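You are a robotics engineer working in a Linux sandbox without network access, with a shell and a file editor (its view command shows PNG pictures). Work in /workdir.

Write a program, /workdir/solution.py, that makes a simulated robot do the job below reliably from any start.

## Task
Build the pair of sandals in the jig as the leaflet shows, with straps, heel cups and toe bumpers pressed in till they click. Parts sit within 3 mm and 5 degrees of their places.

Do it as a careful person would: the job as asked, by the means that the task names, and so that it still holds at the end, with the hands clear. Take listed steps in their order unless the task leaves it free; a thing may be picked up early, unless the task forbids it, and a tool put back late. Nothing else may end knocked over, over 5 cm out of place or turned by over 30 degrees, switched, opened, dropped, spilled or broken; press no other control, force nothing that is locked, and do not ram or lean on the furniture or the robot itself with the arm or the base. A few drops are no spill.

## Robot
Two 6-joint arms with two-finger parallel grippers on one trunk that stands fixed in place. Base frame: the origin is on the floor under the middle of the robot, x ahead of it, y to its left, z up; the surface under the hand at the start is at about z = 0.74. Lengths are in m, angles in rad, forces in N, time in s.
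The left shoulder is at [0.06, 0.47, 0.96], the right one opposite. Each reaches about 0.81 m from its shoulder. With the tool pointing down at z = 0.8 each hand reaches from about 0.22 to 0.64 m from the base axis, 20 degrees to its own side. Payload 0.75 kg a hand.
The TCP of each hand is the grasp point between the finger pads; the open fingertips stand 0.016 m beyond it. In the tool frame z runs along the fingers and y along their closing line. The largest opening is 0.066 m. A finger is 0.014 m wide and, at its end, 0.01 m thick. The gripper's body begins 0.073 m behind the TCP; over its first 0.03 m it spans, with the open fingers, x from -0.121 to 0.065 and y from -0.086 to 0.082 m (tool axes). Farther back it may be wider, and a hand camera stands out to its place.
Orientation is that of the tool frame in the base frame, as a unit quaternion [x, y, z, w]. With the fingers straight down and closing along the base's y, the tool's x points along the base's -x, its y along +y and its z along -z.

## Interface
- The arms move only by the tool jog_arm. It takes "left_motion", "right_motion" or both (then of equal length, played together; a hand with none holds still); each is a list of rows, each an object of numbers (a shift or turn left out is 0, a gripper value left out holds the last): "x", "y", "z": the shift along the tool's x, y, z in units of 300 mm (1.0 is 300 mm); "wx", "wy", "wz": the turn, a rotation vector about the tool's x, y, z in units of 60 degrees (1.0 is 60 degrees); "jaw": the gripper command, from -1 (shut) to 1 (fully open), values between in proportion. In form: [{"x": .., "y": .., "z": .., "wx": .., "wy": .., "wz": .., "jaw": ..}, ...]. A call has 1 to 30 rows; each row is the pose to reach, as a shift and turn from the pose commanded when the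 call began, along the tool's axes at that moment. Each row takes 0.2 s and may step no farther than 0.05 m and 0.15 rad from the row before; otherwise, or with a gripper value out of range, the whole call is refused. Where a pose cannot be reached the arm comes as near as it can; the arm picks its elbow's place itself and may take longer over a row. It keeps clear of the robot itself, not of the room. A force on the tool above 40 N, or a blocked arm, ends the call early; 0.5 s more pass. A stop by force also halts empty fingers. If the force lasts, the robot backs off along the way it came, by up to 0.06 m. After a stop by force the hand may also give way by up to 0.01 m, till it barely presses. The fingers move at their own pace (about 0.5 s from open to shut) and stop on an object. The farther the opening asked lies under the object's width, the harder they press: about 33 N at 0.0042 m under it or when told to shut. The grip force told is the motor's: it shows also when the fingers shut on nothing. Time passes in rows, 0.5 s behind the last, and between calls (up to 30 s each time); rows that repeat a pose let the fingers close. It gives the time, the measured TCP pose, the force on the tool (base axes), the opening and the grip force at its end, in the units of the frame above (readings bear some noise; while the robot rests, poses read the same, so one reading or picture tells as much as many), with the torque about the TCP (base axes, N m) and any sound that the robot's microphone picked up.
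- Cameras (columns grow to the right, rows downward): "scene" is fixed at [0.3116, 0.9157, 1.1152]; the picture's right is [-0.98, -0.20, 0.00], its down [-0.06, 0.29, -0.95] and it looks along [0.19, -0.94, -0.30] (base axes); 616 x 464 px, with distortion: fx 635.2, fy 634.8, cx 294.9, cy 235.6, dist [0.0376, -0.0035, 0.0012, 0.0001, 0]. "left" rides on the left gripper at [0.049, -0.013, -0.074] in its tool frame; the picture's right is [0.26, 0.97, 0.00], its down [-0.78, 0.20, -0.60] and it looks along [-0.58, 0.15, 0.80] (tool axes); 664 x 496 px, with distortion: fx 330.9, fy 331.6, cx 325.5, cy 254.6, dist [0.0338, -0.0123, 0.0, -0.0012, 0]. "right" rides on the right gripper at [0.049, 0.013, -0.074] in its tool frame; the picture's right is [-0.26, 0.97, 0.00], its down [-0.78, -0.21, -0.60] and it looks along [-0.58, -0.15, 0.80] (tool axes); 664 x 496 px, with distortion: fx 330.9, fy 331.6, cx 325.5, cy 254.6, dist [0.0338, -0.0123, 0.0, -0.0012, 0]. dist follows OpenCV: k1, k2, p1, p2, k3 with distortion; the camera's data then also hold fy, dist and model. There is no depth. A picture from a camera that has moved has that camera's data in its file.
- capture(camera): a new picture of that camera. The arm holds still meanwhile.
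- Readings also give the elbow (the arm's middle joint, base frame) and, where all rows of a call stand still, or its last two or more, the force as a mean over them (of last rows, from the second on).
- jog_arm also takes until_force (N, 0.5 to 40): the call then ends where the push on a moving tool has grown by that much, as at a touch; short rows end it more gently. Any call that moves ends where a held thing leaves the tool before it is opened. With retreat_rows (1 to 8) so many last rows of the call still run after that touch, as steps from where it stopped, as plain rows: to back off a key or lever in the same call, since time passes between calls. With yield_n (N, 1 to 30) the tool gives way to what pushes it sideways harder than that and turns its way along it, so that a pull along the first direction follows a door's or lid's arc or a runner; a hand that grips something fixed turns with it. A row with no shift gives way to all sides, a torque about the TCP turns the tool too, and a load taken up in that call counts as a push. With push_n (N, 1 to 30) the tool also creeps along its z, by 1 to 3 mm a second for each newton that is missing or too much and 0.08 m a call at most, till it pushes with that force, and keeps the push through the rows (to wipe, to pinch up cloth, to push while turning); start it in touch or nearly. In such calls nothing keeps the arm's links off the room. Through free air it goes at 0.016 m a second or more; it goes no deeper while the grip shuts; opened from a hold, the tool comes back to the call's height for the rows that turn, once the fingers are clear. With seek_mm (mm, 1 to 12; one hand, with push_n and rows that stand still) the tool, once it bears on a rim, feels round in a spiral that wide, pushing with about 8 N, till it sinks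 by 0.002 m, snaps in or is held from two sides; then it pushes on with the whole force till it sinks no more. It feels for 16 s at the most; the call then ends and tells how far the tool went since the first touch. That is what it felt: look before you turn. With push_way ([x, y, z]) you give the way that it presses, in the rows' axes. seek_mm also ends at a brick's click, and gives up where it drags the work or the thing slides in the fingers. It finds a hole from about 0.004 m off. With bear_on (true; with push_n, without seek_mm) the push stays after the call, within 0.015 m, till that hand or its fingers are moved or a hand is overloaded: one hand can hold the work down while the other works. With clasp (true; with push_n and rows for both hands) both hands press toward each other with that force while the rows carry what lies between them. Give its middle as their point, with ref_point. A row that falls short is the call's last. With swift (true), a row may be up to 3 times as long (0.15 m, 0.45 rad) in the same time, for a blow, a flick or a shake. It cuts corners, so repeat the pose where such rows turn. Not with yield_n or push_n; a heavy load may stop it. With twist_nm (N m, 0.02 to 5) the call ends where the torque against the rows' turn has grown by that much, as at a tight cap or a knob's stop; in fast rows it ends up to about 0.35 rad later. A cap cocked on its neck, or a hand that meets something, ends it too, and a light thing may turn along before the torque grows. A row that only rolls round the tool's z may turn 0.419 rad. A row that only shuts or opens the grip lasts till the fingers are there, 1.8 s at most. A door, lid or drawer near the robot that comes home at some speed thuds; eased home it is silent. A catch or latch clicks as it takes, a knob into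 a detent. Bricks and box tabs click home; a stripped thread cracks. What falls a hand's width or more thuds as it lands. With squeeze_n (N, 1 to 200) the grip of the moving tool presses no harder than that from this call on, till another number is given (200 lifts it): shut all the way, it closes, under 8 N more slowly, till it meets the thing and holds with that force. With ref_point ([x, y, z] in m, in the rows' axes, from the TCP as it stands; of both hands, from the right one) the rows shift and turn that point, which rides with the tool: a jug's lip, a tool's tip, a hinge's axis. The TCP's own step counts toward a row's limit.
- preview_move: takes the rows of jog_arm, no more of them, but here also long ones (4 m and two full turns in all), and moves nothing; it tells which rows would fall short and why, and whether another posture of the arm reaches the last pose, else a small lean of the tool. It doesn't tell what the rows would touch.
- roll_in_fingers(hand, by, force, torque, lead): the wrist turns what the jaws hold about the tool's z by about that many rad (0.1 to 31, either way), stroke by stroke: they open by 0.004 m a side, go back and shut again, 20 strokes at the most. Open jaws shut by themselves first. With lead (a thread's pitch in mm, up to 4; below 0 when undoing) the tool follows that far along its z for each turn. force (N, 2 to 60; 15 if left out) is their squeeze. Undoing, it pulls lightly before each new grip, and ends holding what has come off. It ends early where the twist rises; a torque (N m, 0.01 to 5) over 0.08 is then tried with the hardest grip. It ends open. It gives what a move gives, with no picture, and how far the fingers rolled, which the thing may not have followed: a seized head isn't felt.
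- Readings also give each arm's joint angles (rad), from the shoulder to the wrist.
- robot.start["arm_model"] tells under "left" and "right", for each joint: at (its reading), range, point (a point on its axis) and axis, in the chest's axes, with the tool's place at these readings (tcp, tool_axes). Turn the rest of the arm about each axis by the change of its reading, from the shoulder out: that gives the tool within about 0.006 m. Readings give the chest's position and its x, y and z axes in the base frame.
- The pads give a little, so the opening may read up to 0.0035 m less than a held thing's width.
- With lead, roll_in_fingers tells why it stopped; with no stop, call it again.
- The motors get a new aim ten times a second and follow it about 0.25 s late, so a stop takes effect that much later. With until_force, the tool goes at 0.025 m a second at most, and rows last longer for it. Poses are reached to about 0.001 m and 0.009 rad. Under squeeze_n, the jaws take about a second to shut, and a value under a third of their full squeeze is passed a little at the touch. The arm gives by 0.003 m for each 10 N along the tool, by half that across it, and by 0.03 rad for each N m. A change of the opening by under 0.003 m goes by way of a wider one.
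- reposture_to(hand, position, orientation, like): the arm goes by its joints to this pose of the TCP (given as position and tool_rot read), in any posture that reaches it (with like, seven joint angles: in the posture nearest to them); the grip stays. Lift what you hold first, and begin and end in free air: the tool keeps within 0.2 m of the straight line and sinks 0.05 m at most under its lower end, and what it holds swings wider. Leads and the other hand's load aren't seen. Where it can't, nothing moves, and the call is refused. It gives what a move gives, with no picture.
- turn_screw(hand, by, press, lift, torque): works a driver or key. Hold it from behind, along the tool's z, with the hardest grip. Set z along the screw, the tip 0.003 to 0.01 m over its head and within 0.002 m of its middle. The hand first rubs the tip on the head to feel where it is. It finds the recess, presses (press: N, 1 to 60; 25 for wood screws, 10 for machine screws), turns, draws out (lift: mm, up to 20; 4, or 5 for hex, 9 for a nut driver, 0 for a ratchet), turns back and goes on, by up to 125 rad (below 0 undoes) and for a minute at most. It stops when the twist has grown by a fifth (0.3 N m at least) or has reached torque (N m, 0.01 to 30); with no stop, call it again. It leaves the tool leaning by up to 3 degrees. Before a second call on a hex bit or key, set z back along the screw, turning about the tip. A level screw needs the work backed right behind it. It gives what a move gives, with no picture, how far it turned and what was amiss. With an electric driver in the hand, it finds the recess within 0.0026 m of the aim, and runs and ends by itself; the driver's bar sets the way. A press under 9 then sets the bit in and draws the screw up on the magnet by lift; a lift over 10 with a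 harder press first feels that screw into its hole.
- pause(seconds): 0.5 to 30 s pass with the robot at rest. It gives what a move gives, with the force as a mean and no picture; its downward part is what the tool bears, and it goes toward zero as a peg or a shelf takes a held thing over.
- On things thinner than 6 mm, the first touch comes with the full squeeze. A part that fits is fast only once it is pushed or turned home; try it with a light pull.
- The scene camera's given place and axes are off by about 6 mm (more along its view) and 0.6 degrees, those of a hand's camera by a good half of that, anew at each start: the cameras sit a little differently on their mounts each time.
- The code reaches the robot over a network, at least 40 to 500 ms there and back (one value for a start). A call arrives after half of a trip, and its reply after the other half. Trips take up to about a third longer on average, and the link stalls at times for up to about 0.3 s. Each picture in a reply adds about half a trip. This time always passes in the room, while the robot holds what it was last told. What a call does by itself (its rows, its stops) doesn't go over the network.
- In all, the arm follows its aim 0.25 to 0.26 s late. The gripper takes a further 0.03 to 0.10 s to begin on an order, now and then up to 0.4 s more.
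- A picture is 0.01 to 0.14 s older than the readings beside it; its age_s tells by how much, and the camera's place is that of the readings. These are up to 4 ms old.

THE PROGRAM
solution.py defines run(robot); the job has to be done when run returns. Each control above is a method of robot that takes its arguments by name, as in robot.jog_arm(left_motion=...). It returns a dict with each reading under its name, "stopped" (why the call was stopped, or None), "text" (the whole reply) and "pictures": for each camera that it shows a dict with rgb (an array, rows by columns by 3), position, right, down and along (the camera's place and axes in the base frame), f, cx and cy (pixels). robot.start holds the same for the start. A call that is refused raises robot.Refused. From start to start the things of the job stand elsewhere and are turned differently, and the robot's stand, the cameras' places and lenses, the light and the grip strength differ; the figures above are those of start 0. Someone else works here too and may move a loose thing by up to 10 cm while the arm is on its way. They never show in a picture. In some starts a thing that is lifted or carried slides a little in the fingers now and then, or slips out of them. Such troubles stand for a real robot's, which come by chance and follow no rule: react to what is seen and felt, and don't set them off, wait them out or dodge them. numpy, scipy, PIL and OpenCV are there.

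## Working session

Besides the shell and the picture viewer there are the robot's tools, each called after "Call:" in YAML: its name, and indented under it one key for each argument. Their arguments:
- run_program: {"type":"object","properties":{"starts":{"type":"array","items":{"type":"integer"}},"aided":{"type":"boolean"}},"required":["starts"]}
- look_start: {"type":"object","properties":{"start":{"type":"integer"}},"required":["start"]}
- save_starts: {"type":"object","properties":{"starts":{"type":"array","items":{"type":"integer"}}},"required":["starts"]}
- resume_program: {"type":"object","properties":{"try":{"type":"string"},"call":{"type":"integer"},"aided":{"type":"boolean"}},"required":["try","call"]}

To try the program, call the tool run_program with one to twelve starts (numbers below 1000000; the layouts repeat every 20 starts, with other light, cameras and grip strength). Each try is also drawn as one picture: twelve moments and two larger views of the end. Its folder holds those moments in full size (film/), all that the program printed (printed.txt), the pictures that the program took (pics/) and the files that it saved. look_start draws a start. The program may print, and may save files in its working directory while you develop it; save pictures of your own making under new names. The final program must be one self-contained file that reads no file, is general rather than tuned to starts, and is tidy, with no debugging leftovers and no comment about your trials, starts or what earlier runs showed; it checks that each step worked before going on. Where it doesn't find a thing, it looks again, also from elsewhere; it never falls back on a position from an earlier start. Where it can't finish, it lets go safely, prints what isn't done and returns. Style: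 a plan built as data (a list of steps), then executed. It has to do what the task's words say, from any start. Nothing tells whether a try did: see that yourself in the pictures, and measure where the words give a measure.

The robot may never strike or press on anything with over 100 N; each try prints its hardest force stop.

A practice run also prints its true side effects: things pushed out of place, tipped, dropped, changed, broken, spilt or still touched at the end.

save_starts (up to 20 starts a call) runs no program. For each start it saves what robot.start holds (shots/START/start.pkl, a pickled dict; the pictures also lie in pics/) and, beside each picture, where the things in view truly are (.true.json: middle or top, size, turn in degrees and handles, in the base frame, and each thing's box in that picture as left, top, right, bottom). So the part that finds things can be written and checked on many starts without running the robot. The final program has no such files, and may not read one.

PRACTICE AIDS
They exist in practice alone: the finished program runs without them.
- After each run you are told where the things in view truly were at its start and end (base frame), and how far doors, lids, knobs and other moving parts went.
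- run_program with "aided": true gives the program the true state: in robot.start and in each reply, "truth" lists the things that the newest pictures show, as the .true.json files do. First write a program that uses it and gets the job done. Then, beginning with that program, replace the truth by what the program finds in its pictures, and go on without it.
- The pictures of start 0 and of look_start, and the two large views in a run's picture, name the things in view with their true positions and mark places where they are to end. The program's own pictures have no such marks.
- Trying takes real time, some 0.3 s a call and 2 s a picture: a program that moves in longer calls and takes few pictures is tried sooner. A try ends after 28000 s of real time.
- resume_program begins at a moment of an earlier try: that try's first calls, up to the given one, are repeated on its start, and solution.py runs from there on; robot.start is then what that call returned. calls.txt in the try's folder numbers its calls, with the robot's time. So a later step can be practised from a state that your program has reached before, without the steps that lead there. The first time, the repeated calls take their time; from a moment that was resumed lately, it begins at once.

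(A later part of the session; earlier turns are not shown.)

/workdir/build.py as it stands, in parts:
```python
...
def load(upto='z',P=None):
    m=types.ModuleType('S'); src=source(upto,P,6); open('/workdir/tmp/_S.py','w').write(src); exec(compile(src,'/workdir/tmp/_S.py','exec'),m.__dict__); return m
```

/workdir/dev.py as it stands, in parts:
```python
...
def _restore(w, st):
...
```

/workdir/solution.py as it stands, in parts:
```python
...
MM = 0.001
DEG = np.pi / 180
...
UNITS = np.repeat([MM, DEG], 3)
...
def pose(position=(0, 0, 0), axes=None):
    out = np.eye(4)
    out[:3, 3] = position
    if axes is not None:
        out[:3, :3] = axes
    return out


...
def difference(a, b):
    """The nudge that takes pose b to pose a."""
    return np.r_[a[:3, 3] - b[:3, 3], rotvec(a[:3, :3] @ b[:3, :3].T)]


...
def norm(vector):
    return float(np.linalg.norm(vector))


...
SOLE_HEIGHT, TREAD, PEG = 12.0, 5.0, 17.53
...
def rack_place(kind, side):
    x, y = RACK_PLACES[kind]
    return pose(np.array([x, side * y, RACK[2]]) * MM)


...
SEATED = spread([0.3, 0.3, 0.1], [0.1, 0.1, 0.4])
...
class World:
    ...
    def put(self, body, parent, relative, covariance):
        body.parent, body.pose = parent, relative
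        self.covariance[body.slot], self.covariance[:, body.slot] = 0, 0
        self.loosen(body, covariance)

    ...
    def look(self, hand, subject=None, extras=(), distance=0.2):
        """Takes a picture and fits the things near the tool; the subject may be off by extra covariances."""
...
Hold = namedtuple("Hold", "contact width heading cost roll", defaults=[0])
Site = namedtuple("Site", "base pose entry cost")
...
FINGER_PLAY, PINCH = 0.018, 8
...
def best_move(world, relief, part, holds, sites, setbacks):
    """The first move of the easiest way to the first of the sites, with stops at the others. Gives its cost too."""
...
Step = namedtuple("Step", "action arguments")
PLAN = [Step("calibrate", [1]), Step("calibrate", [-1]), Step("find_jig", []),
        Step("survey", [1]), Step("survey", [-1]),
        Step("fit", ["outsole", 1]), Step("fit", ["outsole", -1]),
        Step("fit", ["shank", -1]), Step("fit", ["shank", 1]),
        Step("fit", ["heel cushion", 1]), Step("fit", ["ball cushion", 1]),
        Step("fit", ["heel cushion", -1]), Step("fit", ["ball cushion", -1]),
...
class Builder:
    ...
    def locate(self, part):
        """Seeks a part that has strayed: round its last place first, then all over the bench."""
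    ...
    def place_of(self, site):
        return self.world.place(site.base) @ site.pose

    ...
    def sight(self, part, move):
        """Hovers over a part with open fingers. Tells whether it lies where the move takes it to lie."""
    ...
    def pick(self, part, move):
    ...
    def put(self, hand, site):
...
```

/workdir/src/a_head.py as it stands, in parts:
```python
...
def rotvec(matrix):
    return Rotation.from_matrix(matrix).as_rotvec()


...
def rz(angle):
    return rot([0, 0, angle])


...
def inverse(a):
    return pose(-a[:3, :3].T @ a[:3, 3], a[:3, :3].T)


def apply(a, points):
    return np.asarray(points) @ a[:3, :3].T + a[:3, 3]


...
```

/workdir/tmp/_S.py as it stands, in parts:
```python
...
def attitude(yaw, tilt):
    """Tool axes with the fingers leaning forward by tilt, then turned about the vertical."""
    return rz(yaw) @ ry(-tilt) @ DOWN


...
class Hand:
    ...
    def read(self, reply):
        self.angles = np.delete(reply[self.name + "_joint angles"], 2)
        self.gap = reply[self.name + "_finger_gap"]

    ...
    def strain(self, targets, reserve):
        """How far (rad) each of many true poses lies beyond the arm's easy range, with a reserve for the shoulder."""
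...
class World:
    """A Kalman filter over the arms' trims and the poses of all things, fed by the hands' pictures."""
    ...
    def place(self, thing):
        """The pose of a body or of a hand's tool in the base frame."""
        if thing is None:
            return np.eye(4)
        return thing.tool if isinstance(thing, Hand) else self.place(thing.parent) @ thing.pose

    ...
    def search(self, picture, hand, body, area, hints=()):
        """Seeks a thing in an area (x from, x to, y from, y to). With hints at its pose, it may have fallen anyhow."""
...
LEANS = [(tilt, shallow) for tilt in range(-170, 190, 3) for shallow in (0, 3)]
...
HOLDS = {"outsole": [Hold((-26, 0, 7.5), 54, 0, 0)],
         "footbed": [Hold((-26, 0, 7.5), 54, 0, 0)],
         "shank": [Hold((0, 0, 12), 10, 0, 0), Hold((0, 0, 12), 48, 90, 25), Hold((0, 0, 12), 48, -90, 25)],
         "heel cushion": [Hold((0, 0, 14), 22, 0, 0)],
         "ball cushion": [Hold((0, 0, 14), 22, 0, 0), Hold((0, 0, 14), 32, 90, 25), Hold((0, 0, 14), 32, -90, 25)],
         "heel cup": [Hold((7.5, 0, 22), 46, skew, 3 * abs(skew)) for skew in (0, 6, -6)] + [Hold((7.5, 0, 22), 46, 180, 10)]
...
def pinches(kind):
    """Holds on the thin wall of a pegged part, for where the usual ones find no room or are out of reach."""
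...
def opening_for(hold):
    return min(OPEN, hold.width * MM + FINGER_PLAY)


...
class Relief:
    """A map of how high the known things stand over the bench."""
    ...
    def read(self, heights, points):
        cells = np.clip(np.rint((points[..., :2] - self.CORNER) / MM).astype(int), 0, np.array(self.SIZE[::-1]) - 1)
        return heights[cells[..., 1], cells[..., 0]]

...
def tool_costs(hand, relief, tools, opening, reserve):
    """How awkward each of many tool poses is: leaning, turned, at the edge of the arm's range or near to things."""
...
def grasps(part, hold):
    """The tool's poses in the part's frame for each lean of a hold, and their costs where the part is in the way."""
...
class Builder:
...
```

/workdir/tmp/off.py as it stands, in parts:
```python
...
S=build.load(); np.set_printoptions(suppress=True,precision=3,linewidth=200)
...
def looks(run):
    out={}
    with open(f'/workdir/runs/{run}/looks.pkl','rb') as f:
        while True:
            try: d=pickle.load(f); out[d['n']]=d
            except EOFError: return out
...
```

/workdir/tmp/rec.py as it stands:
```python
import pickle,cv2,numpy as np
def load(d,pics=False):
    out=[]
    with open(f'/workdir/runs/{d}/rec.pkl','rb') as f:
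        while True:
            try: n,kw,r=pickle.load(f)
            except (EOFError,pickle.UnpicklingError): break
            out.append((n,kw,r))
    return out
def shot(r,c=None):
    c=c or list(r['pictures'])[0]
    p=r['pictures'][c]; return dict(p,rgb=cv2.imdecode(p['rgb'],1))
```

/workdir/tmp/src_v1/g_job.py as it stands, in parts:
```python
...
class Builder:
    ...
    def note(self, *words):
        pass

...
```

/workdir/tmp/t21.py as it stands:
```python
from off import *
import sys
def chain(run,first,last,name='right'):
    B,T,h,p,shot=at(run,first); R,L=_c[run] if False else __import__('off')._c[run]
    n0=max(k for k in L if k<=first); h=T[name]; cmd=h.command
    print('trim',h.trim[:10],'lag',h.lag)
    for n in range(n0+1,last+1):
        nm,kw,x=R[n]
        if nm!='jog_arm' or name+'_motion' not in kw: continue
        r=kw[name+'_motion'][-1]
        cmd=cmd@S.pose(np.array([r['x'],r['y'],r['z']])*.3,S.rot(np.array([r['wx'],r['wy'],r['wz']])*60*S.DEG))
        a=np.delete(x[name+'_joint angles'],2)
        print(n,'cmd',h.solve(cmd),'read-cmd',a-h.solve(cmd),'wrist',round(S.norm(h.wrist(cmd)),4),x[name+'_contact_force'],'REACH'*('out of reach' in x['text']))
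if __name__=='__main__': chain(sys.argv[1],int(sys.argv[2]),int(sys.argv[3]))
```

```bash
cd /workdir; python -c "
import cv2
im=cv2.imread('runs/024_start35/film.png'); print(im.shape)
h=im.shape[0]; cv2.imwrite('tmp/m1.png', im[int(h*.55):])"; ls runs/*/rec.pkl | wc -l; ls runs/02[1-4]*/rec.pkl; ls runs/021_start0 runs/020_start8; for s in 20 21 23 24 26 27 28 29 30 32 33; do echo "$s: $(awk '/STEP fit heel cup 1/{f=1} /STEP fit toe bumper/{f=0} f' runs/024_start$s/log.txt | grep -E ' plan|draw|blocked|Trouble|gap' | sed -E 's/\[[0-9]+\] +//; s/plan left heel cup//; s/cost.*//; s/\] 0.00([0-9]+) .*/ g\1/; s/draw ([0-9.]+) \[ *[-0-9.]+ +[-0-9.]+ +/\1:/' | tr '\n' '|' | cut -c1-250)"; done
```

```text
(1000, 1280, 3)
33
runs/022_start0/rec.pkl
runs/022_start10/rec.pkl
runs/022_start11/rec.pkl
runs/022_start13/rec.pkl
runs/022_start14/rec.pkl
runs/022_start15/rec.pkl
runs/022_start18/rec.pkl
runs/022_start3/rec.pkl
runs/022_start6/rec.pkl
runs/022_start7/rec.pkl
runs/023_start0/rec.pkl
runs/023_start13/rec.pkl
runs/023_start15/rec.pkl
runs/023_start3/rec.pkl
runs/023_start6/rec.pkl
runs/023_start9/rec.pkl
runs/020_start8:
calls.txt
film.png
log.txt
looks.pkl
printed.txt
solution.py

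runs/021_start0:
calls.txt
film.png
log.txt
looks.pkl
printed.txt
solution.py
20:  right [ 6. 19. 32.  8. 42.  0.] (55, 0) |gap 0.0067 0.008|1.5:5.1 g67|1.5:13.8 g61|1.5:27.9 g61|
21:  right [ 6. 19. 32.  8. 42.  0.] (55, 0) |gap 0.0066 0.008|1.5:1.9 g65|3.0:4.5 g65|3.0:20.4 g66|3.0:32.  g65|
23:  right [ 6. 19. 32.  8. 42.  0.] (55, 0) |gap 0.0063 0.008|1.5:2.3 g63|1.5:1.8 g64|3.0:8.3 g63|3.0:11.5 g65|3.0:32.7 g64|
24:  right [ 6. 19. 32.  8. 42.  0.] (55, 0) |gap 0.0061 0.008|1.5:1.1 g61|3.0:3.7 g61|3.0:5.2 g61|4.5:29.9 g6|
26:  right [ 6. 19. 32.  8. 42.  0.] (55, 0) |Trouble: the right hand did not get to the left heel cup.| right [ 6. 19. 32.  8. 42.  0.] (55, 0) |gap 0.0067 0.008|1.5:1.9 g66|3.0:3.8 g66|4.5:29.2 g66|
27:  right [ 6. 19. 32.  8. 42.  0.] (55, 0) |gap 0.0063 0.008|1.5:0.1 g65|3.0:1.2 g63|4.5:2.3 g63|6.0:17.  g63|6.0:49.6 g59|
28:  right [ 6. 19. 32.  8. 42.  0.] (52, 0) |gap 0.0069 0.008|1.5:0.7 g69|3.0:9.4 g68|3.0:12.2 g66|3.0:15.8 g66|3.0:35.3 g62|
29:  right [ 6. 19. 32.  8. 42.  0.] (55, 0) |gap 0.0065 0.008|1.5:1.6 g63|3.0:1.7 g65|4.5:28.4 g61|
30:  right [ 6. 19. 32.  8. 42.  0.] (55, 3) |gap 0.006 0.008|1.5:-0.1 g6|3.0:12.7 g59|3.0:34.4 g59|
32:  right [ 6. 19. 32.  8. 42.  0.] (55, 0) |gap 0.0064 0.008|1.5:0.6 g64|3.0:6.2 g65|3.0:8.2 g65|3.0:15.7 g65|3.0:16.9 g64|4.5:28.  g58|
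33:  right [ 6. 19. 32.  8. 46.  0.] (52, 0) |gap 0.0068 0.008|1.5:0.5 g68|3.0:1.4 g68|4.5:5.1 g68|4.5:6.8 g68|6.0:38.9 g59|
```

View /workdir/tmp/m1.png

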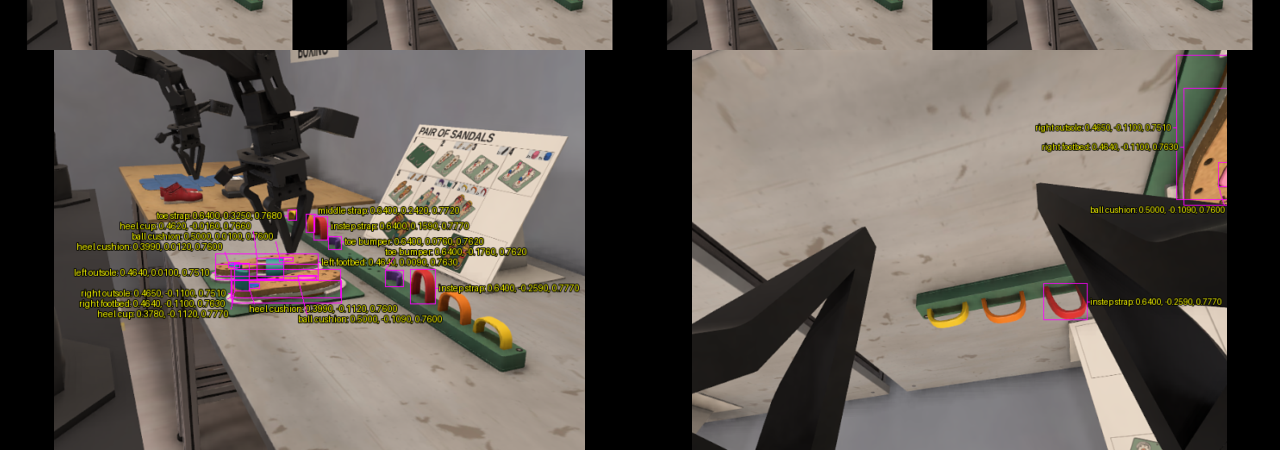

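```bash
cd /workdir/tmp; cat >> off.py <<'E'
def state(run,n,L=None):
    L=L or looks(run)
    class Rb: start=pickle.load(open('/workdir/runs/023_start0/rec.pkl','rb'))[2]
    global _B
    if '_B' not in globals(): _B=S.Builder(Rb)
    n=max(k for k in L if k<=n); return _B,S._restore(_B.world,L[n]['before'])
E
cat > t25.py <<'E'
from off import *
for s in (20,21,23,24,26,27,28,29,30,32,33):
    L=looks(f'024_start{s}'); ks=[k for k in L if L[k]['before']['hands']['right']['load']=='left heel cup']
    P=[L[k]['before']['bodies']['left heel cup'][1] for k in ks]
    f=lambda p:np.r_[S.apply(S.inverse(p),np.array([.009,0,.016]))*1000].round(1)
    print(s,len(ks),'tip corner in cup',f(P[0]),f(P[1]),f(P[-1]),'turn',(S.rotvec(P[0][:3,:3].T@P[-1][:3,:3])/S.DEG).round(1))
B,T=state('024_start35',316); W=B.world; part=T['left heel cup']; print(W.place(part))
relief=S.Relief(W,[part]); 
for hand in W.hands.values():
  for hold in S.HOLDS[part.kind]+S.pinches(part.kind):
    tools,c=S.grasps(part,hold); cs=S.tool_costs(hand,relief,W.place(part)@tools,S.opening_for(hold),.012)
    k=np.argmin(cs+c)
    if np.isfinite(cs[k]): print(hand.name,np.round(hold.contact),round(hold.heading),S.LEANS[k],round(cs[k]),c[k])
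E
python t25.py
```

```text
20 2 tip corner in cup [ 5.8 18.3 24.2] [ 6.4 18.4 24.3] [ 6.4 18.4 24.3] turn [ 1.1 -2.2  3.4]
21 2 tip corner in cup [ 5.3 19.2 24.2] [ 7.1 18.9 24.7] [ 7.1 18.9 24.7] turn [ 0.1 -0.5  5.1]
23 3 tip corner in cup [ 6.2 18.9 25.1] [ 6.4 18.4 26.1] [ 6.3 18.4 26.1] turn [-0.2 -0.3  7.7]
24 2 tip corner in cup [ 6.1 19.  24.6] [ 7.1 18.8 25.8] [ 7.1 18.8 25.8] turn [-0.3  0.5  7.7]
26 3 tip corner in cup [ 6.3 18.5 24.2] [ 6.8 18.6 25. ] [ 6.9 18.7 25. ] turn [-0.   0.3  3.2]
27 2 tip corner in cup [ 7.2 19.7 25.7] [ 6.9 18.7 27.2] [ 6.9 18.7 27.2] turn [-1.9  4.6  6.5]
28 3 tip corner in cup [ 6.6 19.1 26.4] [ 6.6 18.3 26.7] [ 6.5 18.4 26.8] turn [-0.2  1.   7.2]
29 3 tip corner in cup [ 6.9 19.4 26.5] [ 6.4 18.4 28.2] [ 6.4 18.4 28.2] turn [-3.6  7.4  7. ]
30 2 tip corner in cup [ 4.5 17.9 29.5] [ 5.  17.4 30.3] [ 5.  17.4 30.3] turn [0.2 5.2 6.1]
32 2 tip corner in cup [ 6.4 19.  25.1] [ 6.5 18.4 26.2] [ 6.5 18.4 26.2] turn [-0.2  0.7  7.4]
33 2 tip corner in cup [ 4.2 19.3 26.1] [ 3.5 16.4 29.4] [ 3.5 16.4 29.4] turn [-3.1  7.5  8.9]
[[ 0.201  0.257  0.945  0.458]
 [ 0.569  0.755 -0.326 -0.009]
 [-0.797  0.604  0.005  0.767]
 [ 0.     0.     0.     1.   ]]
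left [ 8.  0. 22.] 0 (145, 0) 1313 0.0
left [ 8.  0. 22.] -6 (136, 0) 1300 18.0
left [ 8.  0. 22.] 180 (-143, 0) 1361 10.0
left [  6. -19.  32.] -42 (157, 3) 1271 1173.0
left [  6. -19.  32.] -46 (157, 0) 1277 1062.0
left [  6. -19.  32.] -50 (154, 0) 1281 966.0
left [ -2. -10.  31.] -60 (106, 0) 1273 1350.0
left [ -2. -10.  31.] 120 (-149, 0) 1417 1272.0
left [  5. -18.  31.] -32 (157, 0) 1271 1728.0
left [  5. -18.  17.] -32 (157, 0) 1271 936.0
left [  5. -18.  31.] 148 (-155, 0) 1319 1422.0
left [  5. -18.  17.] 148 (-155, 0) 1319 486.0
right [ 8.  0. 22.] 0 (97, 0) 1294 0.0
right [ 8.  0. 22.] -6 (100, 0) 1284 18.0
right [ 8.  0. 22.] 180 (-56, 0) 1324 10.0
right [  6. -19.  32.] -42 (157, 3) 1404 1173.0
right [  6. -19.  32.] -46 (154, 0) 1455 1110.0
right [  6. -19.  32.] -50 (154, 0) 1585 966.0
right [  5. -18.  31.] -32 (88, 0) 1266 1008.0
right [  5. -18.  17.] -32 (157, 0) 1274 936.0
right [  5. -18.  31.] 148 (-83, 0) 1271 1248.0
right [  5. -18.  17.] 148 (-155, 0) 1318 486.0
```

```bash
cd /workdir/tmp; cat > x2.py <<'E'


def _cycle(self, contact, heading):
    world = self.world
    self.part = part = self.parts["heel cup", 1]
    site = Site(world.rack, rack_place("heel cup", 1), PEG + 1e-6, 0)
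    if part.pose is None:
        self.locate(part)
    LEANS[:] = [(t, 0) for t in range(46, 60, 3)]
    move = best_move(world, Relief(world, [part]), part, [Hold(contact, PINCH, heading, 60)], [site], Counter())[1]
    world.note("variant", contact, heading)
    if move and self.sight(part, move):
        self.pick(part, move)
        before = part.pose.copy()
        world.look(move.hand)
        world.note("turned", np.round(rotvec(before[:3, :3].T @ part.pose[:3, :3]) / DEG, 1), np.round(apply(inverse(part.pose), [0.009, 0, 0.016]) / MM, 1), round(part.quality, 2), move.hand.gap)
        self.put(move.hand, move.site)
        off = difference(part.last_place, self.place_of(site)) / UNITS
        world.note("back", np.round(off, 1))
        if norm(off[:3]) < 4:
            world.put(part, world.rack, rack_place("heel cup", 1), SEATED)
            part.askew = False


Builder.cycle = _cycle
CLEAR_OF_RACK = np.array([0, 0, 0.001])
ATTEMPTS = 2
PLAN[5:] = [Step("cycle", [c, h]) for c, h in (((3.3, 17, 32.5), 42), ((2.2, 16.2, 32.5), 42), ((1.2, 15.2, 32.5), 44), ((2.2, 16.2, 32.5), 46), ((0.3, 14.3, 32.5), 48), ((3.3, 17, 31), 42), ((2.2, 16.2, 31), 44))]
E
cd ..; cp solution.py tmp/full_024.py; python mk.py exp tmp/x2.py
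```

```text
1984 lines
```

Call:
run_program:
  starts: [35,33,27,29]
  aided: true

```text
start 35: the program ran to its end; ended at 512 s after 277 calls; force stops 0; side effects: none; picture: runs/025_start35/film.png
truly, at the start (base frame, m): left outsole middle [0.481, 0.135, 0.746], turned -7.0 degrees; left footbed middle [0.501, 0.25, 0.746], turned 0.0 degrees; heel cushion middle [0.349, 0.36, 0.75], turned -21.0 degrees; ball cushion middle [0.429, 0.375, 0.75], turned 10.0 degrees; shank middle [0.566, 0.378, 0.747], turned 30.0 degrees; right outsole middle [0.492, -0.249, 0.746], turned 6.0 degrees; right footbed middle [0.501, -0.368, 0.746], turned 1.0 degrees; heel cushion middle [0.361, -0.403, 0.75], turned 30.0 degrees; ball cushion middle [0.444, -0.471, 0.75], turned -4.0 degrees; shank middle [0.531, -0.442, 0.747], turned -29.0 degrees; heel cup middle [0.64, -0.007, 0.77], turned 0.0 degrees; toe bumper middle [0.64, 0.076, 0.762], turned 0.0 degrees; instep strap middle [0.64, 0.159, 0.777], turned 0.0 degrees; middle strap middle [0.64, 0.242, 0.772], turned 0.0 degrees; toe strap middle [0.64, 0.325, 0.768], turned 0.0 degrees; heel cup middle [0.64, -0.093, 0.77], turned 0.0 degrees
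truly, at the end (base frame, m): left outsole middle [0.481, 0.135, 0.746], turned -7.0 degrees; left footbed middle [0.501, 0.25, 0.746], turned 0.0 degrees; heel cushion middle [0.349, 0.36, 0.75], turned -21.0 degrees; ball cushion middle [0.429, 0.375, 0.75], turned 10.0 degrees; shank middle [0.566, 0.378, 0.747], turned 30.0 degrees; right outsole middle [0.492, -0.249, 0.746], turned 6.0 degrees; right footbed middle [0.501, -0.368, 0.746], turned 1.0 degrees; heel cushion middle [0.361, -0.403, 0.75], turned 30.0 degrees; ball cushion middle [0.444, -0.471, 0.75], turned -4.0 degrees; shank middle [0.531, -0.442, 0.747], turned -29.0 degrees; heel cup middle [0.367, -0.333, 0.75], turned -103.0 degrees; toe bumper middle [0.64, 0.076, 0.762], turned 0.0 degrees; instep strap middle [0.64, 0.159, 0.777], turned 0.0 degrees; middle strap middle [0.64, 0.242, 0.772], turned 0.0 degrees; toe strap middle [0.64, 0.325, 0.768], turned 0.0 degrees; heel cup middle [0.64, -0.093, 0.77], turned 0.0 degrees
Trouble: the left heel cup slipped from the fingers. Trouble: the left heel cup does not go into the rack. Both sandals are built.
calls 277 pics 71 real 561 cpu 67

start 33: the program ran to its end; ended at 796 s after 418 calls; force stops 0; side effects: none; picture: runs/025_start33/film.png
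truly, at the start (base frame, m): left outsole middle [0.494, 0.12, 0.746], turned 0.0 degrees; left footbed middle [0.479, 0.258, 0.746], turned -8.0 degrees; heel cushion middle [0.47, 0.383, 0.75], turned 24.0 degrees; ball cushion middle [0.402, 0.384, 0.75], turned -11.0 degrees; shank middle [0.505, 0.329, 0.747], turned 2.0 degrees; right outsole middle [0.491, -0.242, 0.746], turned 8.0 degrees; right footbed middle [0.454, -0.353, 0.746], turned 5.0 degrees; heel cushion middle [0.347, -0.449, 0.75], turned -14.0 degrees; ball cushion middle [0.431, -0.457, 0.75], turned 10.0 degrees; shank middle [0.581, -0.428, 0.747], turned 11.0 degrees; heel cup middle [0.64, -0.007, 0.77], turned 0.0 degrees; toe bumper middle [0.64, 0.076, 0.762], turned 0.0 degrees; instep strap middle [0.64, 0.159, 0.777], turned 0.0 degrees; middle strap middle [0.64, 0.242, 0.772], turned 0.0 degrees; toe strap middle [0.64, 0.325, 0.768], turned 0.0 degrees; heel cup middle [0.64, -0.093, 0.77], turned 0.0 degrees
truly, at the end (base frame, m): left outsole middle [0.494, 0.12, 0.746], turned 0.0 degrees; left footbed middle [0.479, 0.258, 0.746], turned -8.0 degrees; right outsole middle [0.491, -0.243, 0.746], turned 8.0 degrees; right footbed middle [0.454, -0.353, 0.746], turned 5.0 degrees; heel cushion middle [0.347, -0.449, 0.75], turned -14.0 degrees; ball cushion middle [0.431, -0.457, 0.75], turned 10.0 degrees; shank middle [0.581, -0.428, 0.747], turned 11.0 degrees; heel cup middle [0.449, -0.175, 0.754], turned -82.0 degrees; toe bumper middle [0.64, 0.076, 0.762], turned 0.0 degrees; instep strap middle [0.64, 0.159, 0.777], turned 0.0 degrees; middle strap middle [0.64, 0.242, 0.772], turned 0.0 degrees; toe strap middle [0.64, 0.325, 0.768], turned 0.0 degrees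; heel cup middle [0.64, -0.093, 0.77], turned 0.0 degrees; toe bumper middle [0.64, -0.176, 0.762], turned 0.0 degrees; instep strap middle [0.64, -0.259, 0.777], turned 0.0 degrees; middle strap middle [0.64, -0.342, 0.772], turned 0.0 degrees
Trouble: the left heel cup does not go into the rack. Trouble: the left heel cup does not go into the rack. Both sandals are built.
calls 418 pics 91 real 834 cpu 90

start 27: the program ran to its end; ended at 289 s after 170 calls; force stops 0; side effects: none; picture: runs/025_start27/film.png
truly, at the start (base frame, m): left outsole middle [0.469, 0.154, 0.746], turned 2.0 degrees; left footbed middle [0.444, 0.272, 0.746], turned -2.0 degrees; heel cushion middle [0.38, 0.354, 0.75], turned 39.0 degrees; ball cushion middle [0.452, 0.356, 0.75], turned -20.0 degrees; shank middle [0.558, 0.369, 0.747], turned -18.0 degrees; right outsole middle [0.5, -0.239, 0.746], turned 8.0 degrees; right footbed middle [0.426, -0.35, 0.746], turned 3.0 degrees; heel cushion middle [0.365, -0.44, 0.75], turned 24.0 degrees; ball cushion middle [0.501, -0.48, 0.75], turned -36.0 degrees; shank middle [0.589, -0.435, 0.747], turned 23.0 degrees; heel cup middle [0.64, -0.007, 0.77], turned 0.0 degrees; toe bumper middle [0.64, 0.076, 0.762], turned 0.0 degrees; instep strap middle [0.64, 0.159, 0.777], turned 0.0 degrees; middle strap middle [0.64, 0.242, 0.772], turned 0.0 degrees; toe strap middle [0.64, 0.325, 0.768], turned 0.0 degrees; heel cup middle [0.64, -0.093, 0.77], turned 0.0 degrees
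truly, at the end (base frame, m): left outsole middle [0.469, 0.154, 0.746], turned 2.0 degrees; left footbed middle [0.444, 0.272, 0.746], turned -2.0 degrees; heel cushion middle [0.38, 0.354, 0.75], turned 39.0 degrees; ball cushion middle [0.452, 0.356, 0.75], turned -20.0 degrees; shank middle [0.558, 0.369, 0.747], turned -18.0 degrees; right outsole middle [0.5, -0.239, 0.746], turned 8.0 degrees; right footbed middle [0.426, -0.35, 0.746], turned 3.0 degrees; heel cushion middle [0.365, -0.44, 0.75], turned 24.0 degrees; ball cushion middle [0.501, -0.48, 0.75], turned -36.0 degrees; shank middle [0.589, -0.435, 0.747], turned 23.0 degrees; heel cup middle [0.64, -0.006, 0.77], turned 0.0 degrees; toe bumper middle [0.64, 0.076, 0.762], turned 0.0 degrees; instep strap middle [0.64, 0.159, 0.777], turned 0.0 degrees; middle strap middle [0.64, 0.242, 0.772], turned 0.0 degrees; toe strap middle [0.64, 0.325, 0.768], turned 0.0 degrees; heel cup middle [0.64, -0.093, 0.77], turned 0.0 degrees
Both sandals are built.
calls 170 pics 49 real 336 cpu 36

start 29: the program ran to its end; ended at 373 s after 187 calls; force stops 0; side effects: none; picture: runs/025_start29/film.png
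truly, at the start (base frame, m): left outsole middle [0.46, 0.138, 0.746], turned 0.0 degrees; left footbed middle [0.492, 0.268, 0.746], turned -4.0 degrees; heel cushion middle [0.427, 0.387, 0.75], turned -26.0 degrees; ball cushion middle [0.352, 0.229, 0.75], turned 10.0 degrees; shank middle [0.488, 0.346, 0.747], turned -21.0 degrees; right outsole middle [0.461, -0.247, 0.746], turned 6.0 degrees; right footbed middle [0.436, -0.361, 0.746], turned 0.0 degrees; heel cushion middle [0.371, -0.467, 0.75], turned -35.0 degrees; ball cushion middle [0.434, -0.45, 0.75], turned 21.0 degrees; shank middle [0.574, -0.432, 0.747], turned -14.0 degrees; heel cup middle [0.64, -0.007, 0.77], turned 0.0 degrees; toe bumper middle [0.64, 0.076, 0.762], turned 0.0 degrees; instep strap middle [0.64, 0.159, 0.777], turned 0.0 degrees; middle strap middle [0.64, 0.242, 0.772], turned 0.0 degrees; toe strap middle [0.64, 0.325, 0.768], turned 0.0 degrees; heel cup middle [0.64, -0.093, 0.77], turned 0.0 degrees
truly, at the end (base frame, m): left outsole middle [0.46, 0.138, 0.746], turned 0.0 degrees; left footbed middle [0.492, 0.268, 0.746], turned -4.0 degrees; heel cushion middle [0.427, 0.387, 0.75], turned -26.0 degrees; ball cushion middle [0.352, 0.229, 0.75], turned 10.0 degrees; shank middle [0.488, 0.346, 0.747], turned -21.0 degrees; right outsole middle [0.461, -0.247, 0.746], turned 6.0 degrees; right footbed middle [0.436, -0.361, 0.746], turned 0.0 degrees; heel cushion middle [0.371, -0.467, 0.75], turned -35.0 degrees; ball cushion middle [0.434, -0.45, 0.75], turned 21.0 degrees; shank middle [0.574, -0.432, 0.747], turned -14.0 degrees; heel cup middle [0.351, -0.125, 0.758], turned 68.0 degrees; toe bumper middle [0.64, 0.076, 0.762], turned 0.0 degrees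; instep strap middle [0.64, 0.159, 0.777], turned 0.0 degrees; middle strap middle [0.64, 0.242, 0.772], turned 0.0 degrees; toe strap middle [0.64, 0.325, 0.768], turned 0.0 degrees; heel cup middle [0.64, -0.093, 0.77], turned 0.0 degrees
Trouble: the right hand did not get to the left heel cup. Trouble: the left heel cup slipped from the fingers. Both sandals are built.
calls 187 pics 58 real 410 cpu 60
```

```bash
cd /workdir/runs; cat > ../tmp/cyc.py <<'E'
import sys,re
for run in sys.argv[1:]:
  print('==',run); cur=''; last=''
  for l in open(f'/workdir/runs/{run}/log.txt'):
    if ' plan ' in l: print(cur); cur=l.split()[5][0]+re.search(r'\((\d+), ',l).group(1)+' c'+l.split('cost')[1].split()[0]
    elif 'variant' in l: cur+=' '+l.split('variant')[1].strip().replace(' ','')
    elif 'reach' in l: last=' '.join(re.findall(r'-?[\d.]+',l.split('reach')[1])[:3])
    elif ' gap ' in l: cur+=' r[%s] g%.1f'%(last,float(l.split()[2])*1000)
    elif 'draw' in l:
        v=re.findall(r'-?[\d.]+',l.split('draw')[1]); cur+=' %d(%s)'%(float(v[3]),v[0])
    elif 'turned' in l: cur+=' T'+re.sub(' +',' ',l.split('turned')[1].strip())
    elif 'blocked' in l: cur+=' B'
    elif 'Trouble' in l: cur+=' '+l.strip()[-28:]
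  print(cur)
E
python ../tmp/cyc.py 025_start35 025_start33 025_start27 025_start29
```

```text
== 025_start35

r52 c141 (3.3,17,32.5)42 r[0.2 1.2 1.6] g6.1 2(1.5) 4(1.5) 26(3.0) T[-1.7 1.3 4.3] [ 4. 17. 27.3] 0.57 0.006
r49 c138 (2.2,16.2,32.5)42 r[0.4 1.3 -0.4] g6.7 0(1.5) up slipped from the fingers.
r49 c138 (2.2,16.2,32.5)42 r[0.9 0.3 -0.4] g6.6 5(1.5) 12(1.5) 31(1.5) T[-0.3 -0.5 0. ] [ 3. 16.2 25.6] 0.6 0.0067
r49 c139 (1.2,15.2,32.5)44 r[1.7 -0.7 0.5] g6.6 3(1.5) 12(1.5) 30(1.5) T[-3.1 0.6 0.4] [ 1.6 15.1 27.4] 0.59 0.0065
r49 c133 (2.2,16.2,32.5)46 r[1. 0.6 1.1] g6.7 1(1.5) 16(3.0) 27(3.0) T[-3.6 1.7 2.9] [ 2.7 15.9 26. ] 0.74 0.0067
r49 c140 (0.3,14.3,32.5)48 r[-0.6 0.3 -1.4] g6.9 2(1.5) 10(1.5) 15(1.5) 27(1.5) T[-0.8 -2.3 1.1] [ 1.1 14.1 26.8] 0.71 0.0069 B B B B p does not go into the rack. (0.3,14.3,32.5)48 (3.3,17,31)42 (2.2,16.2,31)44
== 025_start33

r52 c141 (3.3,17,32.5)42 r[1.3 0.3 0.5] g6.4 0(1.5) 11(3.0) 24(3.0) T[-2.7 2.3 3.2] [ 5.2 17.7 26.2] 0.74 0.0064
r49 c138 (2.2,16.2,32.5)42 r[1.1 -1.4 -1.5] g7.1 1(1.5) 4(3.0) 11(3.0) 24(3.0) T[-1.2 -1.7 0.7] [ 3.5 16.3 25.1] 0.73 0.007
r49 c139 (1.2,15.2,32.5)44 r[1.1 -0.9 1.7] g6.4 2(1.5) 9(1.5) 17(1.5) 21(1.5) 28(1.5) T[-1.8 -1.5 1.4] [ 2. 15.3 27.6] 0.73 0.0064
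r49 c133 (2.2,16.2,32.5)46 r[0.7 -0.2 1.] g6.0 12(1.5) 22(1.5) T[0.2 0.2 0.3] [ 3.3 16.4 27. ] 0.63 0.0059 B B B p does not go into the rack. (2.2,16.2,32.5)46 (0.3,14.3,32.5)48 (3.3,17,31)42
r46 c951 (2.2,16.2,31)44 r[-1.3 -1.5 -0.4] g7.2 3(1.5) 7(1.5) 13(1.5) 18(1.5) 23(1.5) T[ 0.1 -0.4 -0. ] [ 0.9 13.9 23.7] 0.59 0.0072 B p does not go into the rack. (2.2,16.2,31)44
== 025_start27

r55 c150 (3.3,17,32.5)42 r[0.2 -0.4 -0.4] g6.7 4(1.5) 13(1.5) 21(1.5) 36(1.5) T[-1.9 -1.7 0.5] [ 4.4 17.4 25.6] 0.74 0.0069
r55 c156 (2.2,16.2,32.5)42 r[-1.1 0.6 1.4] g6.1 0(1.5) 16(3.0) 31(3.0) T[-4.4 0.6 2.4] [ 3.3 16.8 28.4] 0.69 0.0061
r55 c156 (1.2,15.2,32.5)44 r[0.1 -1.1 -0.9] g8.7 0(1.5) 8(3.0) 15(3.0) 31(3.0) T[ 1.2 -2.9 -0.6] [ 2.8 15.5 25.9] 0.71 0.0066
r55 c145 (2.2,16.2,32.5)46 r[0.8 -0.8 -1.3] g7.4 3(1.5) 13(1.5) 21(1.5) 29(1.5) T[-2. -0.7 0.2] [ 3.7 16.4 25.3] 0.67 0.0073
r55 c157 (0.3,14.3,32.5)48 r[0. 0.4 0.9] g7.8 0(1.5) 1(3.0) 5(4.5) 9(4.5) 15(4.5) 26(4.5) T[-0.5 -4.3 -2. ] [ 1.7 14.7 24.9] 0.64 0.0073
r55 c164 (3.3,17,31)42 r[0.7 0.7 1.5] g7.1 1(1.5) 6(3.0) 12(3.0) 27(3.0) T[ 0.3 -2.4 1.1] [ 5. 17.5 24.6] 0.68 0.007
r55 c228 (2.2,16.2,31)44 r[1.7 -1.8 1.4] g7.8 0(1.5) 2(3.0) 10(4.5) 24(4.5) T[-0.2 -1.9 -0.9] [ 3.3 15.9 25.4] 0.7 0.0069
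== 025_start29

r52 c141 (3.3,17,32.5)42 ot get to the left heel cup.
r52 c141 (3.3,17,32.5)42 r[-0.6 0.2 1.1] g6.1 3(1.5) 9(1.5) 28(1.5) T[-0.6 0.7 1.1] [ 3.8 16.7 27.4] 0.58 0.006
r52 c153 (2.2,16.2,32.5)42 r[0.3 0.4 -0.1] g6.3 4(1.5) 8(1.5) 14(1.5) 19(1.5) 30(1.5) T[-0.2 -2.6 2.5] [ 3.3 16.5 26.5] 0.65 0.0062
r52 c147 (1.2,15.2,32.5)44 r[-0.4 0.5 1.4] g6.5 2(1.5) 6(1.5) 11(1.5) 14(1.5) 24(1.5) T[-1.8 -3.7 2.4] [ 1.8 15.6 28.1] 0.74 0.006
r52 c142 (2.2,16.2,32.5)46 r[0.7 0.4 0.7] g6.7 1(1.5) 19(3.0) 30(3.0) T[-3.1 3.7 1.3] [ 3.1 16.1 26.8] 0.67 0.0066
r52 c148 (0.3,14.3,32.5)48 r[0.7 0. 1.] g6.7 7(1.5) 24(1.5) T[-0.8 -0.4 0.4] [ 0.5 14.3 26.7] 0.6 0.0067
r52 c153 (3.3,17,31)42 r[-0.1 -0.8 0.9] g6.8 4(1.5) 10(1.5) 16(1.5) 28(1.5) T[-0. -2.6 1.8] [ 4. 16.8 25.1] 0.68 0.0066 up slipped from the fingers. (3.3,17,31)42 (2.2,16.2,31)44
```

```bash
cd /workdir/runs; grep -B6 "slipped" 025_start35/log.txt | cut -c1-130; echo; grep -B6 "slipped" 025_start29/log.txt | cut -c1-130; echo; grep -A34 "variant (0.3" 025_start35/log.txt | tail -28 | cut -c1-100;  echo; grep -A36 "variant (2.2, 16.2, 32.5) 46" 025_start33/log.txt | head -36 | tail -29 | cut -c1-100
```

```text
[36] seen 0.91 [-0.4  0.  -0.   0.  -0.   0.4]
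[37] reach [ 0.4  1.3 -0.4 -0.  -0.   0.1]
[38] gap 0.0067 0.008
[39] held 0.63 [ 0.7  1.1  0.8  0.1 -0.4 -0.5]
[40]   draw 1.5 [-1.8 -0.8  0.5] 0.0066 [5.6, 3.1, -3.8]
   !! [41] stopped in row 7 (right hand): the held thing left the tool; the commanded pose is now the measured one None  [1.1, -1.
Trouble: the left heel cup slipped from the fingers.

[144]   draw 1.5 [-0.5  0.9  4.2] 0.0067 [4.6, 5.0, -2.9]
[145]   draw 1.5 [-0.6 -0.2 10. ] 0.0066 [6.6, 4.4, -3.5]
[146]   draw 1.5 [-0.1 -0.1 16.8] 0.0066 [3.3, 3.1, -4.5]
[147]   draw 1.5 [ 1.4  0.1 28.6] 0.0066 [9.8, 7.0, -2.7]
[149] turned [-0.  -2.6  1.8] [ 4.  16.8 25.1] 0.68 0.0066
[153] hover 0 [ 1.3  0.  21.7  0.1 -0.  -0.1] 0.79
Trouble: the left heel cup slipped from the fingers.

[146] sink 13.03 1.5 [ 6.   3.8 42.1  1.2 -2.1  0.2] 0
[147] sink 13.03 2 [-1.3  1.9 20.2  0.3 -0.6  0.5] 0
[148] sink 13.03 2 [ 5.1  2.4 40.3  1.  -1.6  0.3] 0
[149] blocked [ 4.9  2.6 40.2  1.2 -1.5  0.3]
[155] hover 4 [ 2.3  2.8 37.   0.9 -1.1  0.4] 0.66
[161] hover 4 [ 2.   2.4 35.1  0.6 -1.   0.1] 0.67
[167] hover 4 [ 2.8  2.5 38.6  1.  -1.1  0.1] 0.64
[173] hover 4 [ 3.8 -0.3 35.1  0.9 -0.9  0. ] 0.63
[179] hover 4 [-0.   2.  34.9  0.6 -0.6  0.1] 0.7
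[182] hover 1 [-0.8  1.3 30.2  0.5 -0.3  0.1] 0.75
[188] hover 4 [ 0.4  1.7 35.2  0.5 -0.7  0.2] 0.7
[194] hover 4 [ 3.2  2.4 41.7  1.  -1.3  0. ] 0.64
[200] hover 4 [ 1.8  3.  36.8  1.1 -1.  -0. ] 0.65
[206] hover 4 [ 1.1  2.3 37.2  0.7 -1.2  0.2] 0.66
[210] hover 2 [ 1.5  0.2 34.2  0.5 -0.8 -0. ] 0.66
[216] hover 4 [ 0.9  1.9 34.1  0.8 -1.1  0.1] 0.69
[217] sink 13.03 1.5 [ 0.2  3.7 32.8  1.2 -1.1 -0. ] 0
[218] sink 13.03 2 [ 1.3  0.8 35.5  0.6 -1.1  0.1] 0
[219] sink 13.03 2 [ 0.8  2.5 32.3  1.2 -0.9 -0.3] 0
[220] blocked [ 1.   2.7 32.6  1.3 -1.  -0.2]
[226] hover 4 [ 2.4  1.3 35.5  1.2 -1.   0.1] 0.66
--
[275] variant (0.3, 14.3, 32.5) 48
[275] == STEP cycle (3.3, 17, 31) 42
[275] variant (3.3, 17, 31) 42
[275] == STEP cycle (2.2, 16.2, 31) 44
[275] variant (2.2, 16.2, 31) 44
Both sandals are built.

[102] turned [0.2 0.2 0.3] [ 3.3 16.4 27. ] 0.63 0.0059
[110] hover 4 [-1.4 -0.5 16.8  0.1 -0.4  0.5] 0.79
[113] hover 1 [ 0.1 -0.1 21.9  0.4 -0.3  0.2] 0.79
[114] sink 13.03 1.5 [ 1.4  2.9 30.4  0.9 -0.7 -0.1] 0
[115] sink 13.03 2 [ 2.5 -1.5 17.3  0.2 -0.9  0.2] 0
[116] sink 13.03 2 [-0.4  0.9 22.4  0.1 -0.5 -0.2] 0
[117] blocked [-0.3  0.7 22.4 -0.1 -0.3  0.1]
[123] hover 4 [ 2.1  2.3 34.8  0.7 -0.6  0.1] 0.69
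[129] hover 4 [ 4.2  2.1 31.4  1.  -1.1  0.2] 0.7
[135] hover 4 [-0.  -0.5 22.2  0.2 -0.2  0.2] 0.83
[136] sink 13.03 1.5 [-0.1  1.  21.9  0.5 -0.5  0.2] 0
[137] sink 13.03 2 [ 3.7 -0.1 25.3  0.7 -1.1  0.1] 0
[138] sink 13.03 2 [ 2.9  3.6 29.7  1.1 -1.3  0.1] 0
[139] blocked [ 3.3  3.4 29.8  1.2 -1.2  0.2]
[143] hover 2 [-1.   0.1 25.6  0.4  0.1  0.1] 0.79
[144] sink 13.03 1.5 [ 3.7  3.7 32.6  1.2 -1.5  0. ] 0
[145] sink 13.03 2 [-1.2  1.1 16.9  0.3 -0.6  0.2] 0
[146] sink 13.03 2 [ 2.4  0.6 25.9  0.6 -1.   0.1] 0
[147] blocked [ 2.2  0.7 24.5  1.1 -1.8  0.2]
[153] hover 4 [ 0.9 -2.9 26.1  0.7 -1.   0.1] 0.8
[159] hover 4 [-4.7 -3.8 18.7 -0.2  0.1  0.1] 0.85
[165] hover 4 [-3.2 -2.2 26.1  0.4  0.1 -0. ] 0.83
[171] hover 4 [-2.8 -3.1 22.8  0.1 -0.1 -0. ] 0.85
[177] hover 4 [-3.1 -5.4 18.1 -0.1  0.2 -0. ] 0.84
[183] hover 4 [-2.4 -3.5 22.5  0.1  0.1 -0. ] 0.86
[189] hover 4 [-3.8 -4.3 21.1 -0.4  0.1  0. ] 0.86
[195] hover 4 [-1.5 -3.2 24.   0.2 -0.3  0.1] 0.84
[201] hover 4 [-4.8 -5.1 18.5 -0.2  0.4 -0.1] 0.86
[207] hover 4 [-3.4 -3.1 20.9  0.2 -0.3  0.1] 0.87
```

```bash
cd /workdir/tmp; python t21.py 025_start33 113 117 | cut -c1-200; python t21.py 025_start33 123 129 | cut -c1-200;  python - <<'E'
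from off import *
L=looks('025_start33')
for k in sorted(L):
    if 95<k<145: print(k,L[k]['before']['hands']['right']['lag'][[0,1,2,3,4,5,7,8,12,13,16,17,18]])
E
```

```text
trim [-0.007  0.008  0.004  0.033  0.046 -0.033 -0.005 -0.013 -0.002 -0.016] lag [-0.004  0.003  0.001  0.005 -0.002 -0.007  0.006  0.022  0.017  0.003  0.002  0.004  0.043  0.02   0.033  0.042 -0.002
114 cmd [ 0.723  1.207  0.5   -0.11   0.552  0.172] read-cmd [-0.004 -0.015  0.022  0.     0.001  0.004] wrist 0.599 [-13.0, -13.0, 3.6] 
115 cmd [ 0.71   1.192  0.549 -0.111  0.532  0.165] read-cmd [ 0.004  0.009 -0.003 -0.001 -0.007 -0.001] wrist 0.5966 [3.8, 3.5, 5.5] 
116 cmd [ 0.726  1.208  0.5   -0.115  0.552  0.179] read-cmd [-0.005 -0.011  0.034 -0.009 -0.004  0.006] wrist 0.599 [-9.9, -9.9, 2.6] 
trim [-0.007  0.01   0.003  0.033  0.047 -0.033 -0.006 -0.013 -0.002 -0.016] lag [-0.005  0.001 -0.001  0.004 -0.003 -0.005  0.006  0.022  0.018  0.003  0.002  0.004  0.043  0.019  0.032  0.042 -0.004
124 cmd [ 0.723  1.208  0.505 -0.121  0.551  0.185] read-cmd [-0.007 -0.011  0.029  0.001 -0.008  0.   ] wrist 0.5988 [-10.8, -8.8, 2.9] 
125 cmd [ 0.726  1.208  0.5   -0.125  0.557  0.189] read-cmd [-0.007 -0.011  0.036  0.006 -0.014 -0.004] wrist 0.599 [-3.9, -5.1, 1.8] 
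126 cmd [ 0.727  1.207  0.5   -0.127  0.559  0.191] read-cmd [-0.001 -0.013  0.024 -0.002 -0.     0.006] wrist 0.599 [-14.1, -12.9, 3.6] 
127 cmd [ 0.722  1.211  0.5   -0.122  0.556  0.184] read-cmd [-0.006 -0.017  0.013  0.005  0.006 -0.002] wrist 0.599 [-12.1, -12.4, 5.8] 
128 cmd [ 0.725  1.217  0.5   -0.127  0.553  0.19 ] read-cmd [-0.006 -0.021  0.013  0.001 -0.    -0.002] wrist 0.599 [-5.0, -4.7, 5.0] 
98 [-0.002  0.002 -0.002  0.002 -0.003 -0.006  0.022  0.018  0.043  0.019 -0.001 -0.     0.   ]
102 [-0.002  0.002 -0.002  0.002 -0.003 -0.006  0.022  0.018  0.043  0.019 -0.001 -0.     0.   ]
104 [-0.003  0.002  0.001  0.005 -0.004 -0.007  0.022  0.018  0.042  0.021 -0.    -0.     0.001]
110 [-0.004  0.003  0.001  0.005 -0.003 -0.007  0.022  0.017  0.043  0.02  -0.002  0.002 -0.001]
113 [-0.004  0.003  0.001  0.005 -0.002 -0.007  0.022  0.017  0.043  0.02  -0.002  0.002 -0.   ]
117 [-0.004  0.003  0.001  0.005 -0.002 -0.007  0.022  0.017  0.043  0.02  -0.002  0.002 -0.   ]
123 [-0.005  0.001 -0.001  0.004 -0.003 -0.005  0.022  0.018  0.043  0.019 -0.004  0.003  0.008]
129 [-0.004 -0.002 -0.004  0.005 -0.006 -0.005  0.022  0.018  0.042  0.019 -0.003  0.001  0.01 ]
135 [-0.005 -0.005 -0.007  0.003 -0.009 -0.004  0.022  0.019  0.042  0.019 -0.004  0.002  0.009]
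139 [-0.005 -0.005 -0.007  0.003 -0.009 -0.004  0.022  0.019  0.042  0.019 -0.004  0.002  0.009]
143 [-0.006 -0.006 -0.008  0.003 -0.009 -0.004  0.022  0.019  0.042  0.019 -0.004  0.002  0.01 ]
```

```bash
cd /workdir/tmp; cat > t26.py <<'E'
from off import *
import glob
for d in sorted(glob.glob('/workdir/runs/024_start*')+glob.glob('/workdir/runs/020_start*')+glob.glob('/workdir/runs/025_start*')):
    run=d.split('/')[-1]; L=looks(run); prev={}; out=[]
    for k in sorted(L):
        st=L[k]['before']
        for name,(par,p,_,_) in st['bodies'].items():
            if par in ('left','right'):
                if name in prev and prev[name][0]==par:
                    dl=S.difference(p,prev[name][1]); pad=S.apply(p@S.inverse(prev[name][1]),S.PAD)-S.PAD
                    if S.norm(pad)>.0025 or S.norm(dl[3:])>9*S.DEG: out.append(f'{k} {name} {(pad*1000).round(1)} {(dl[3:]/S.DEG).round(0)}')
                prev[name]=(par,p)
            else: prev.pop(name,None)
    log=open(d+'/log.txt').read()
    print(run,log.count('slipped'),out[:5])
E
python t26.py | cut -c1-330
```

```text
020_start0 0 []
020_start1 1 []
020_start11 0 []
020_start16 0 []
020_start17 0 []
020_start18 1 []
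020_start19 0 []
020_start2 0 []
020_start3 0 []
020_start5 0 []
020_start6 0 []
020_start8 1 ['256 left heel cup [-2.5 -0.9 -1.2] [4. 1. 4.]']
024_start20 0 []
024_start21 0 []
024_start23 0 []
024_start24 0 []
024_start26 0 ['134 left ball cushion [2.3 0.  2. ] [-0. -1.  0.]', '440 right middle strap [ 1.3 -0.1  7. ] [-1.  1.  0.]']
024_start27 0 ['67 right shank [-1.8 -0.7  3.5] [ 1. -3. -1.]']
024_start28 1 ['96 left shank [-2.5  0.6  3.1] [-4.  1.  0.]', '464 right middle strap [ 1.3 -0.1  4.4] [-1. -1. -0.]', '490 right instep strap [ 0.8 -0.   4. ] [ 0. -3.  0.]']
024_start29 0 ['94 left shank [-1.4  0.6  2.3] [-1. -2.  1.]', '266 left heel cup [0.5 0.4 2.4] [-7.  8. -2.]', '452 right instep strap [-3.   0.1  3.2] [ 0. 17.  0.]']
024_start30 0 ['81 right shank [-2.2 -0.5  3.7] [ 1. -2. -1.]', '523 right instep strap [-0.3 -0.   1. ] [-0. 10. -0.]']
024_start32 0 ['248 right footbed [-4.6 -0.3  0.9] [-0.  0. -1.]']
024_start33 0 ['332 left heel cup [1.2 1.8 4.4] [-9.  7. -3.]']
024_start35 1 []
025_start27 0 ['50 left heel cup [-0.1  3.2  0.2] [-0.  3. -4.]', '72 left heel cup [ 2.8 -0.5 -0.5] [ 1. -3. -1.]']
025_start29 1 ['85 left heel cup [0.6 2.9 0. ] [ 1. -1. -5.]']
025_start33 0 []
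025_start35 1 ['84 left heel cup [-2.2  1.1  1.4] [ 1.  3. -2.]']
```

```bash
cd /workdir/tmp; cat > t27.py <<'E'
from off import *
import glob
S.World.note=lambda *a:None
for d in sorted(glob.glob('/workdir/runs/024_start*')+glob.glob('/workdir/runs/020_start*')):
    run=d.split('/')[-1]; n=int(re.search(r'\[(\d+)\] == STEP fit heel cup 1',open(d+'/log.txt').read()).group(1))
    B,T=state(run,n); W=B.world; part=T['left heel cup']; out=[]
    for hand in (T['right'],T['left']):
        row=[]
        for z in (32.5,30,27.5,25,22):
            best=9
            for hd in (38,42,46,50,54):
                s=-hand.side
                frame=S.pose(np.array((5,s*18.2,z))*S.MM,S.rz(s*hd*S.DEG))
                tools=W.place(part)@np.array([frame@S.pose(axes=S.attitude(0,t*S.DEG))@S.pose(-S.PAD) for t in range(44,66)])
                st=hand.strain(tools,0.012); 
                if hd==42: s42=st.min()
                best=min(best,st.min())
            row.append('%d/%d'%(s42*1000,best*1000))
        out.append(' '.join(row))
    print(run[:3],run[9:],'|'.join(out))
E
python t27.py
```

```text
020 0 0/0 0/0 0/0 0/0 0/0|0/0 0/0 4/4 10/10 17/17
020 1 0/0 0/0 0/0 0/0 0/0|22/20 28/26 34/33 39/37 44/44
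020 11 0/0 0/0 0/0 0/0 0/0|18/16 24/21 29/27 35/31 38/38
020 16 0/0 0/0 0/0 0/0 3/2|1/1 7/7 13/13 18/18 25/25
020 17 0/0 0/0 0/0 0/0 0/0|16/15 22/20 28/25 34/30 41/38
020 18 0/0 2/0 7/6 13/12 19/19|23/21 29/26 34/30 40/36 43/43
020 19 0/0 0/0 0/0 0/0 0/0|21/20 25/24 29/29 35/35 42/42
020 2 0/0 0/0 0/0 0/0 0/0|15/14 18/18 24/24 30/30 37/37
020 3 0/0 0/0 0/0 0/0 0/0|32/32 39/38 45/45 51/51 59/59
020 5 0/0 0/0 0/0 0/0 0/0|77/77 84/84 91/91 97/97 106/106
020 6 0/0 0/0 0/0 0/0 0/0|4/4 10/10 16/16 22/21 29/28
020 8 0/0 0/0 0/0 0/0 0/0|6/4 11/7 14/12 17/17 24/24
024 20 0/0 0/0 0/0 0/0 0/0|0/0 4/0 9/5 12/11 16/16
024 21 0/0 0/0 0/0 0/0 0/0|25/24 31/29 35/35 39/39 47/47
024 23 0/0 0/0 0/0 0/0 0/0|27/27 33/32 39/37 45/43 49/49
024 24 0/0 0/0 0/0 0/0 0/0|2/2 7/7 13/13 19/18 26/24
024 26 0/0 0/0 0/0 0/0 0/0|5/5 11/11 17/17 23/23 30/30
024 27 0/0 0/0 0/0 0/0 1/0|30/30 36/36 42/42 48/47 56/54
024 28 0/0 0/0 0/0 0/0 0/0|3/3 9/9 15/15 21/21 28/28
024 29 0/0 0/0 0/0 0/0 0/0|30/29 36/35 42/39 47/45 51/51
024 30 0/0 0/0 0/0 0/0 1/1|16/13 22/19 26/25 28/28 35/35
024 32 0/0 0/0 0/0 0/0 0/0|19/19 25/25 31/31 38/38 45/45
024 33 0/0 0/0 0/0 0/0 0/0|8/6 13/11 19/15 23/21 27/27
024 35 0/0 0/0 0/0 0/0 0/0|24/24 30/30 36/34 42/40 49/47
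```

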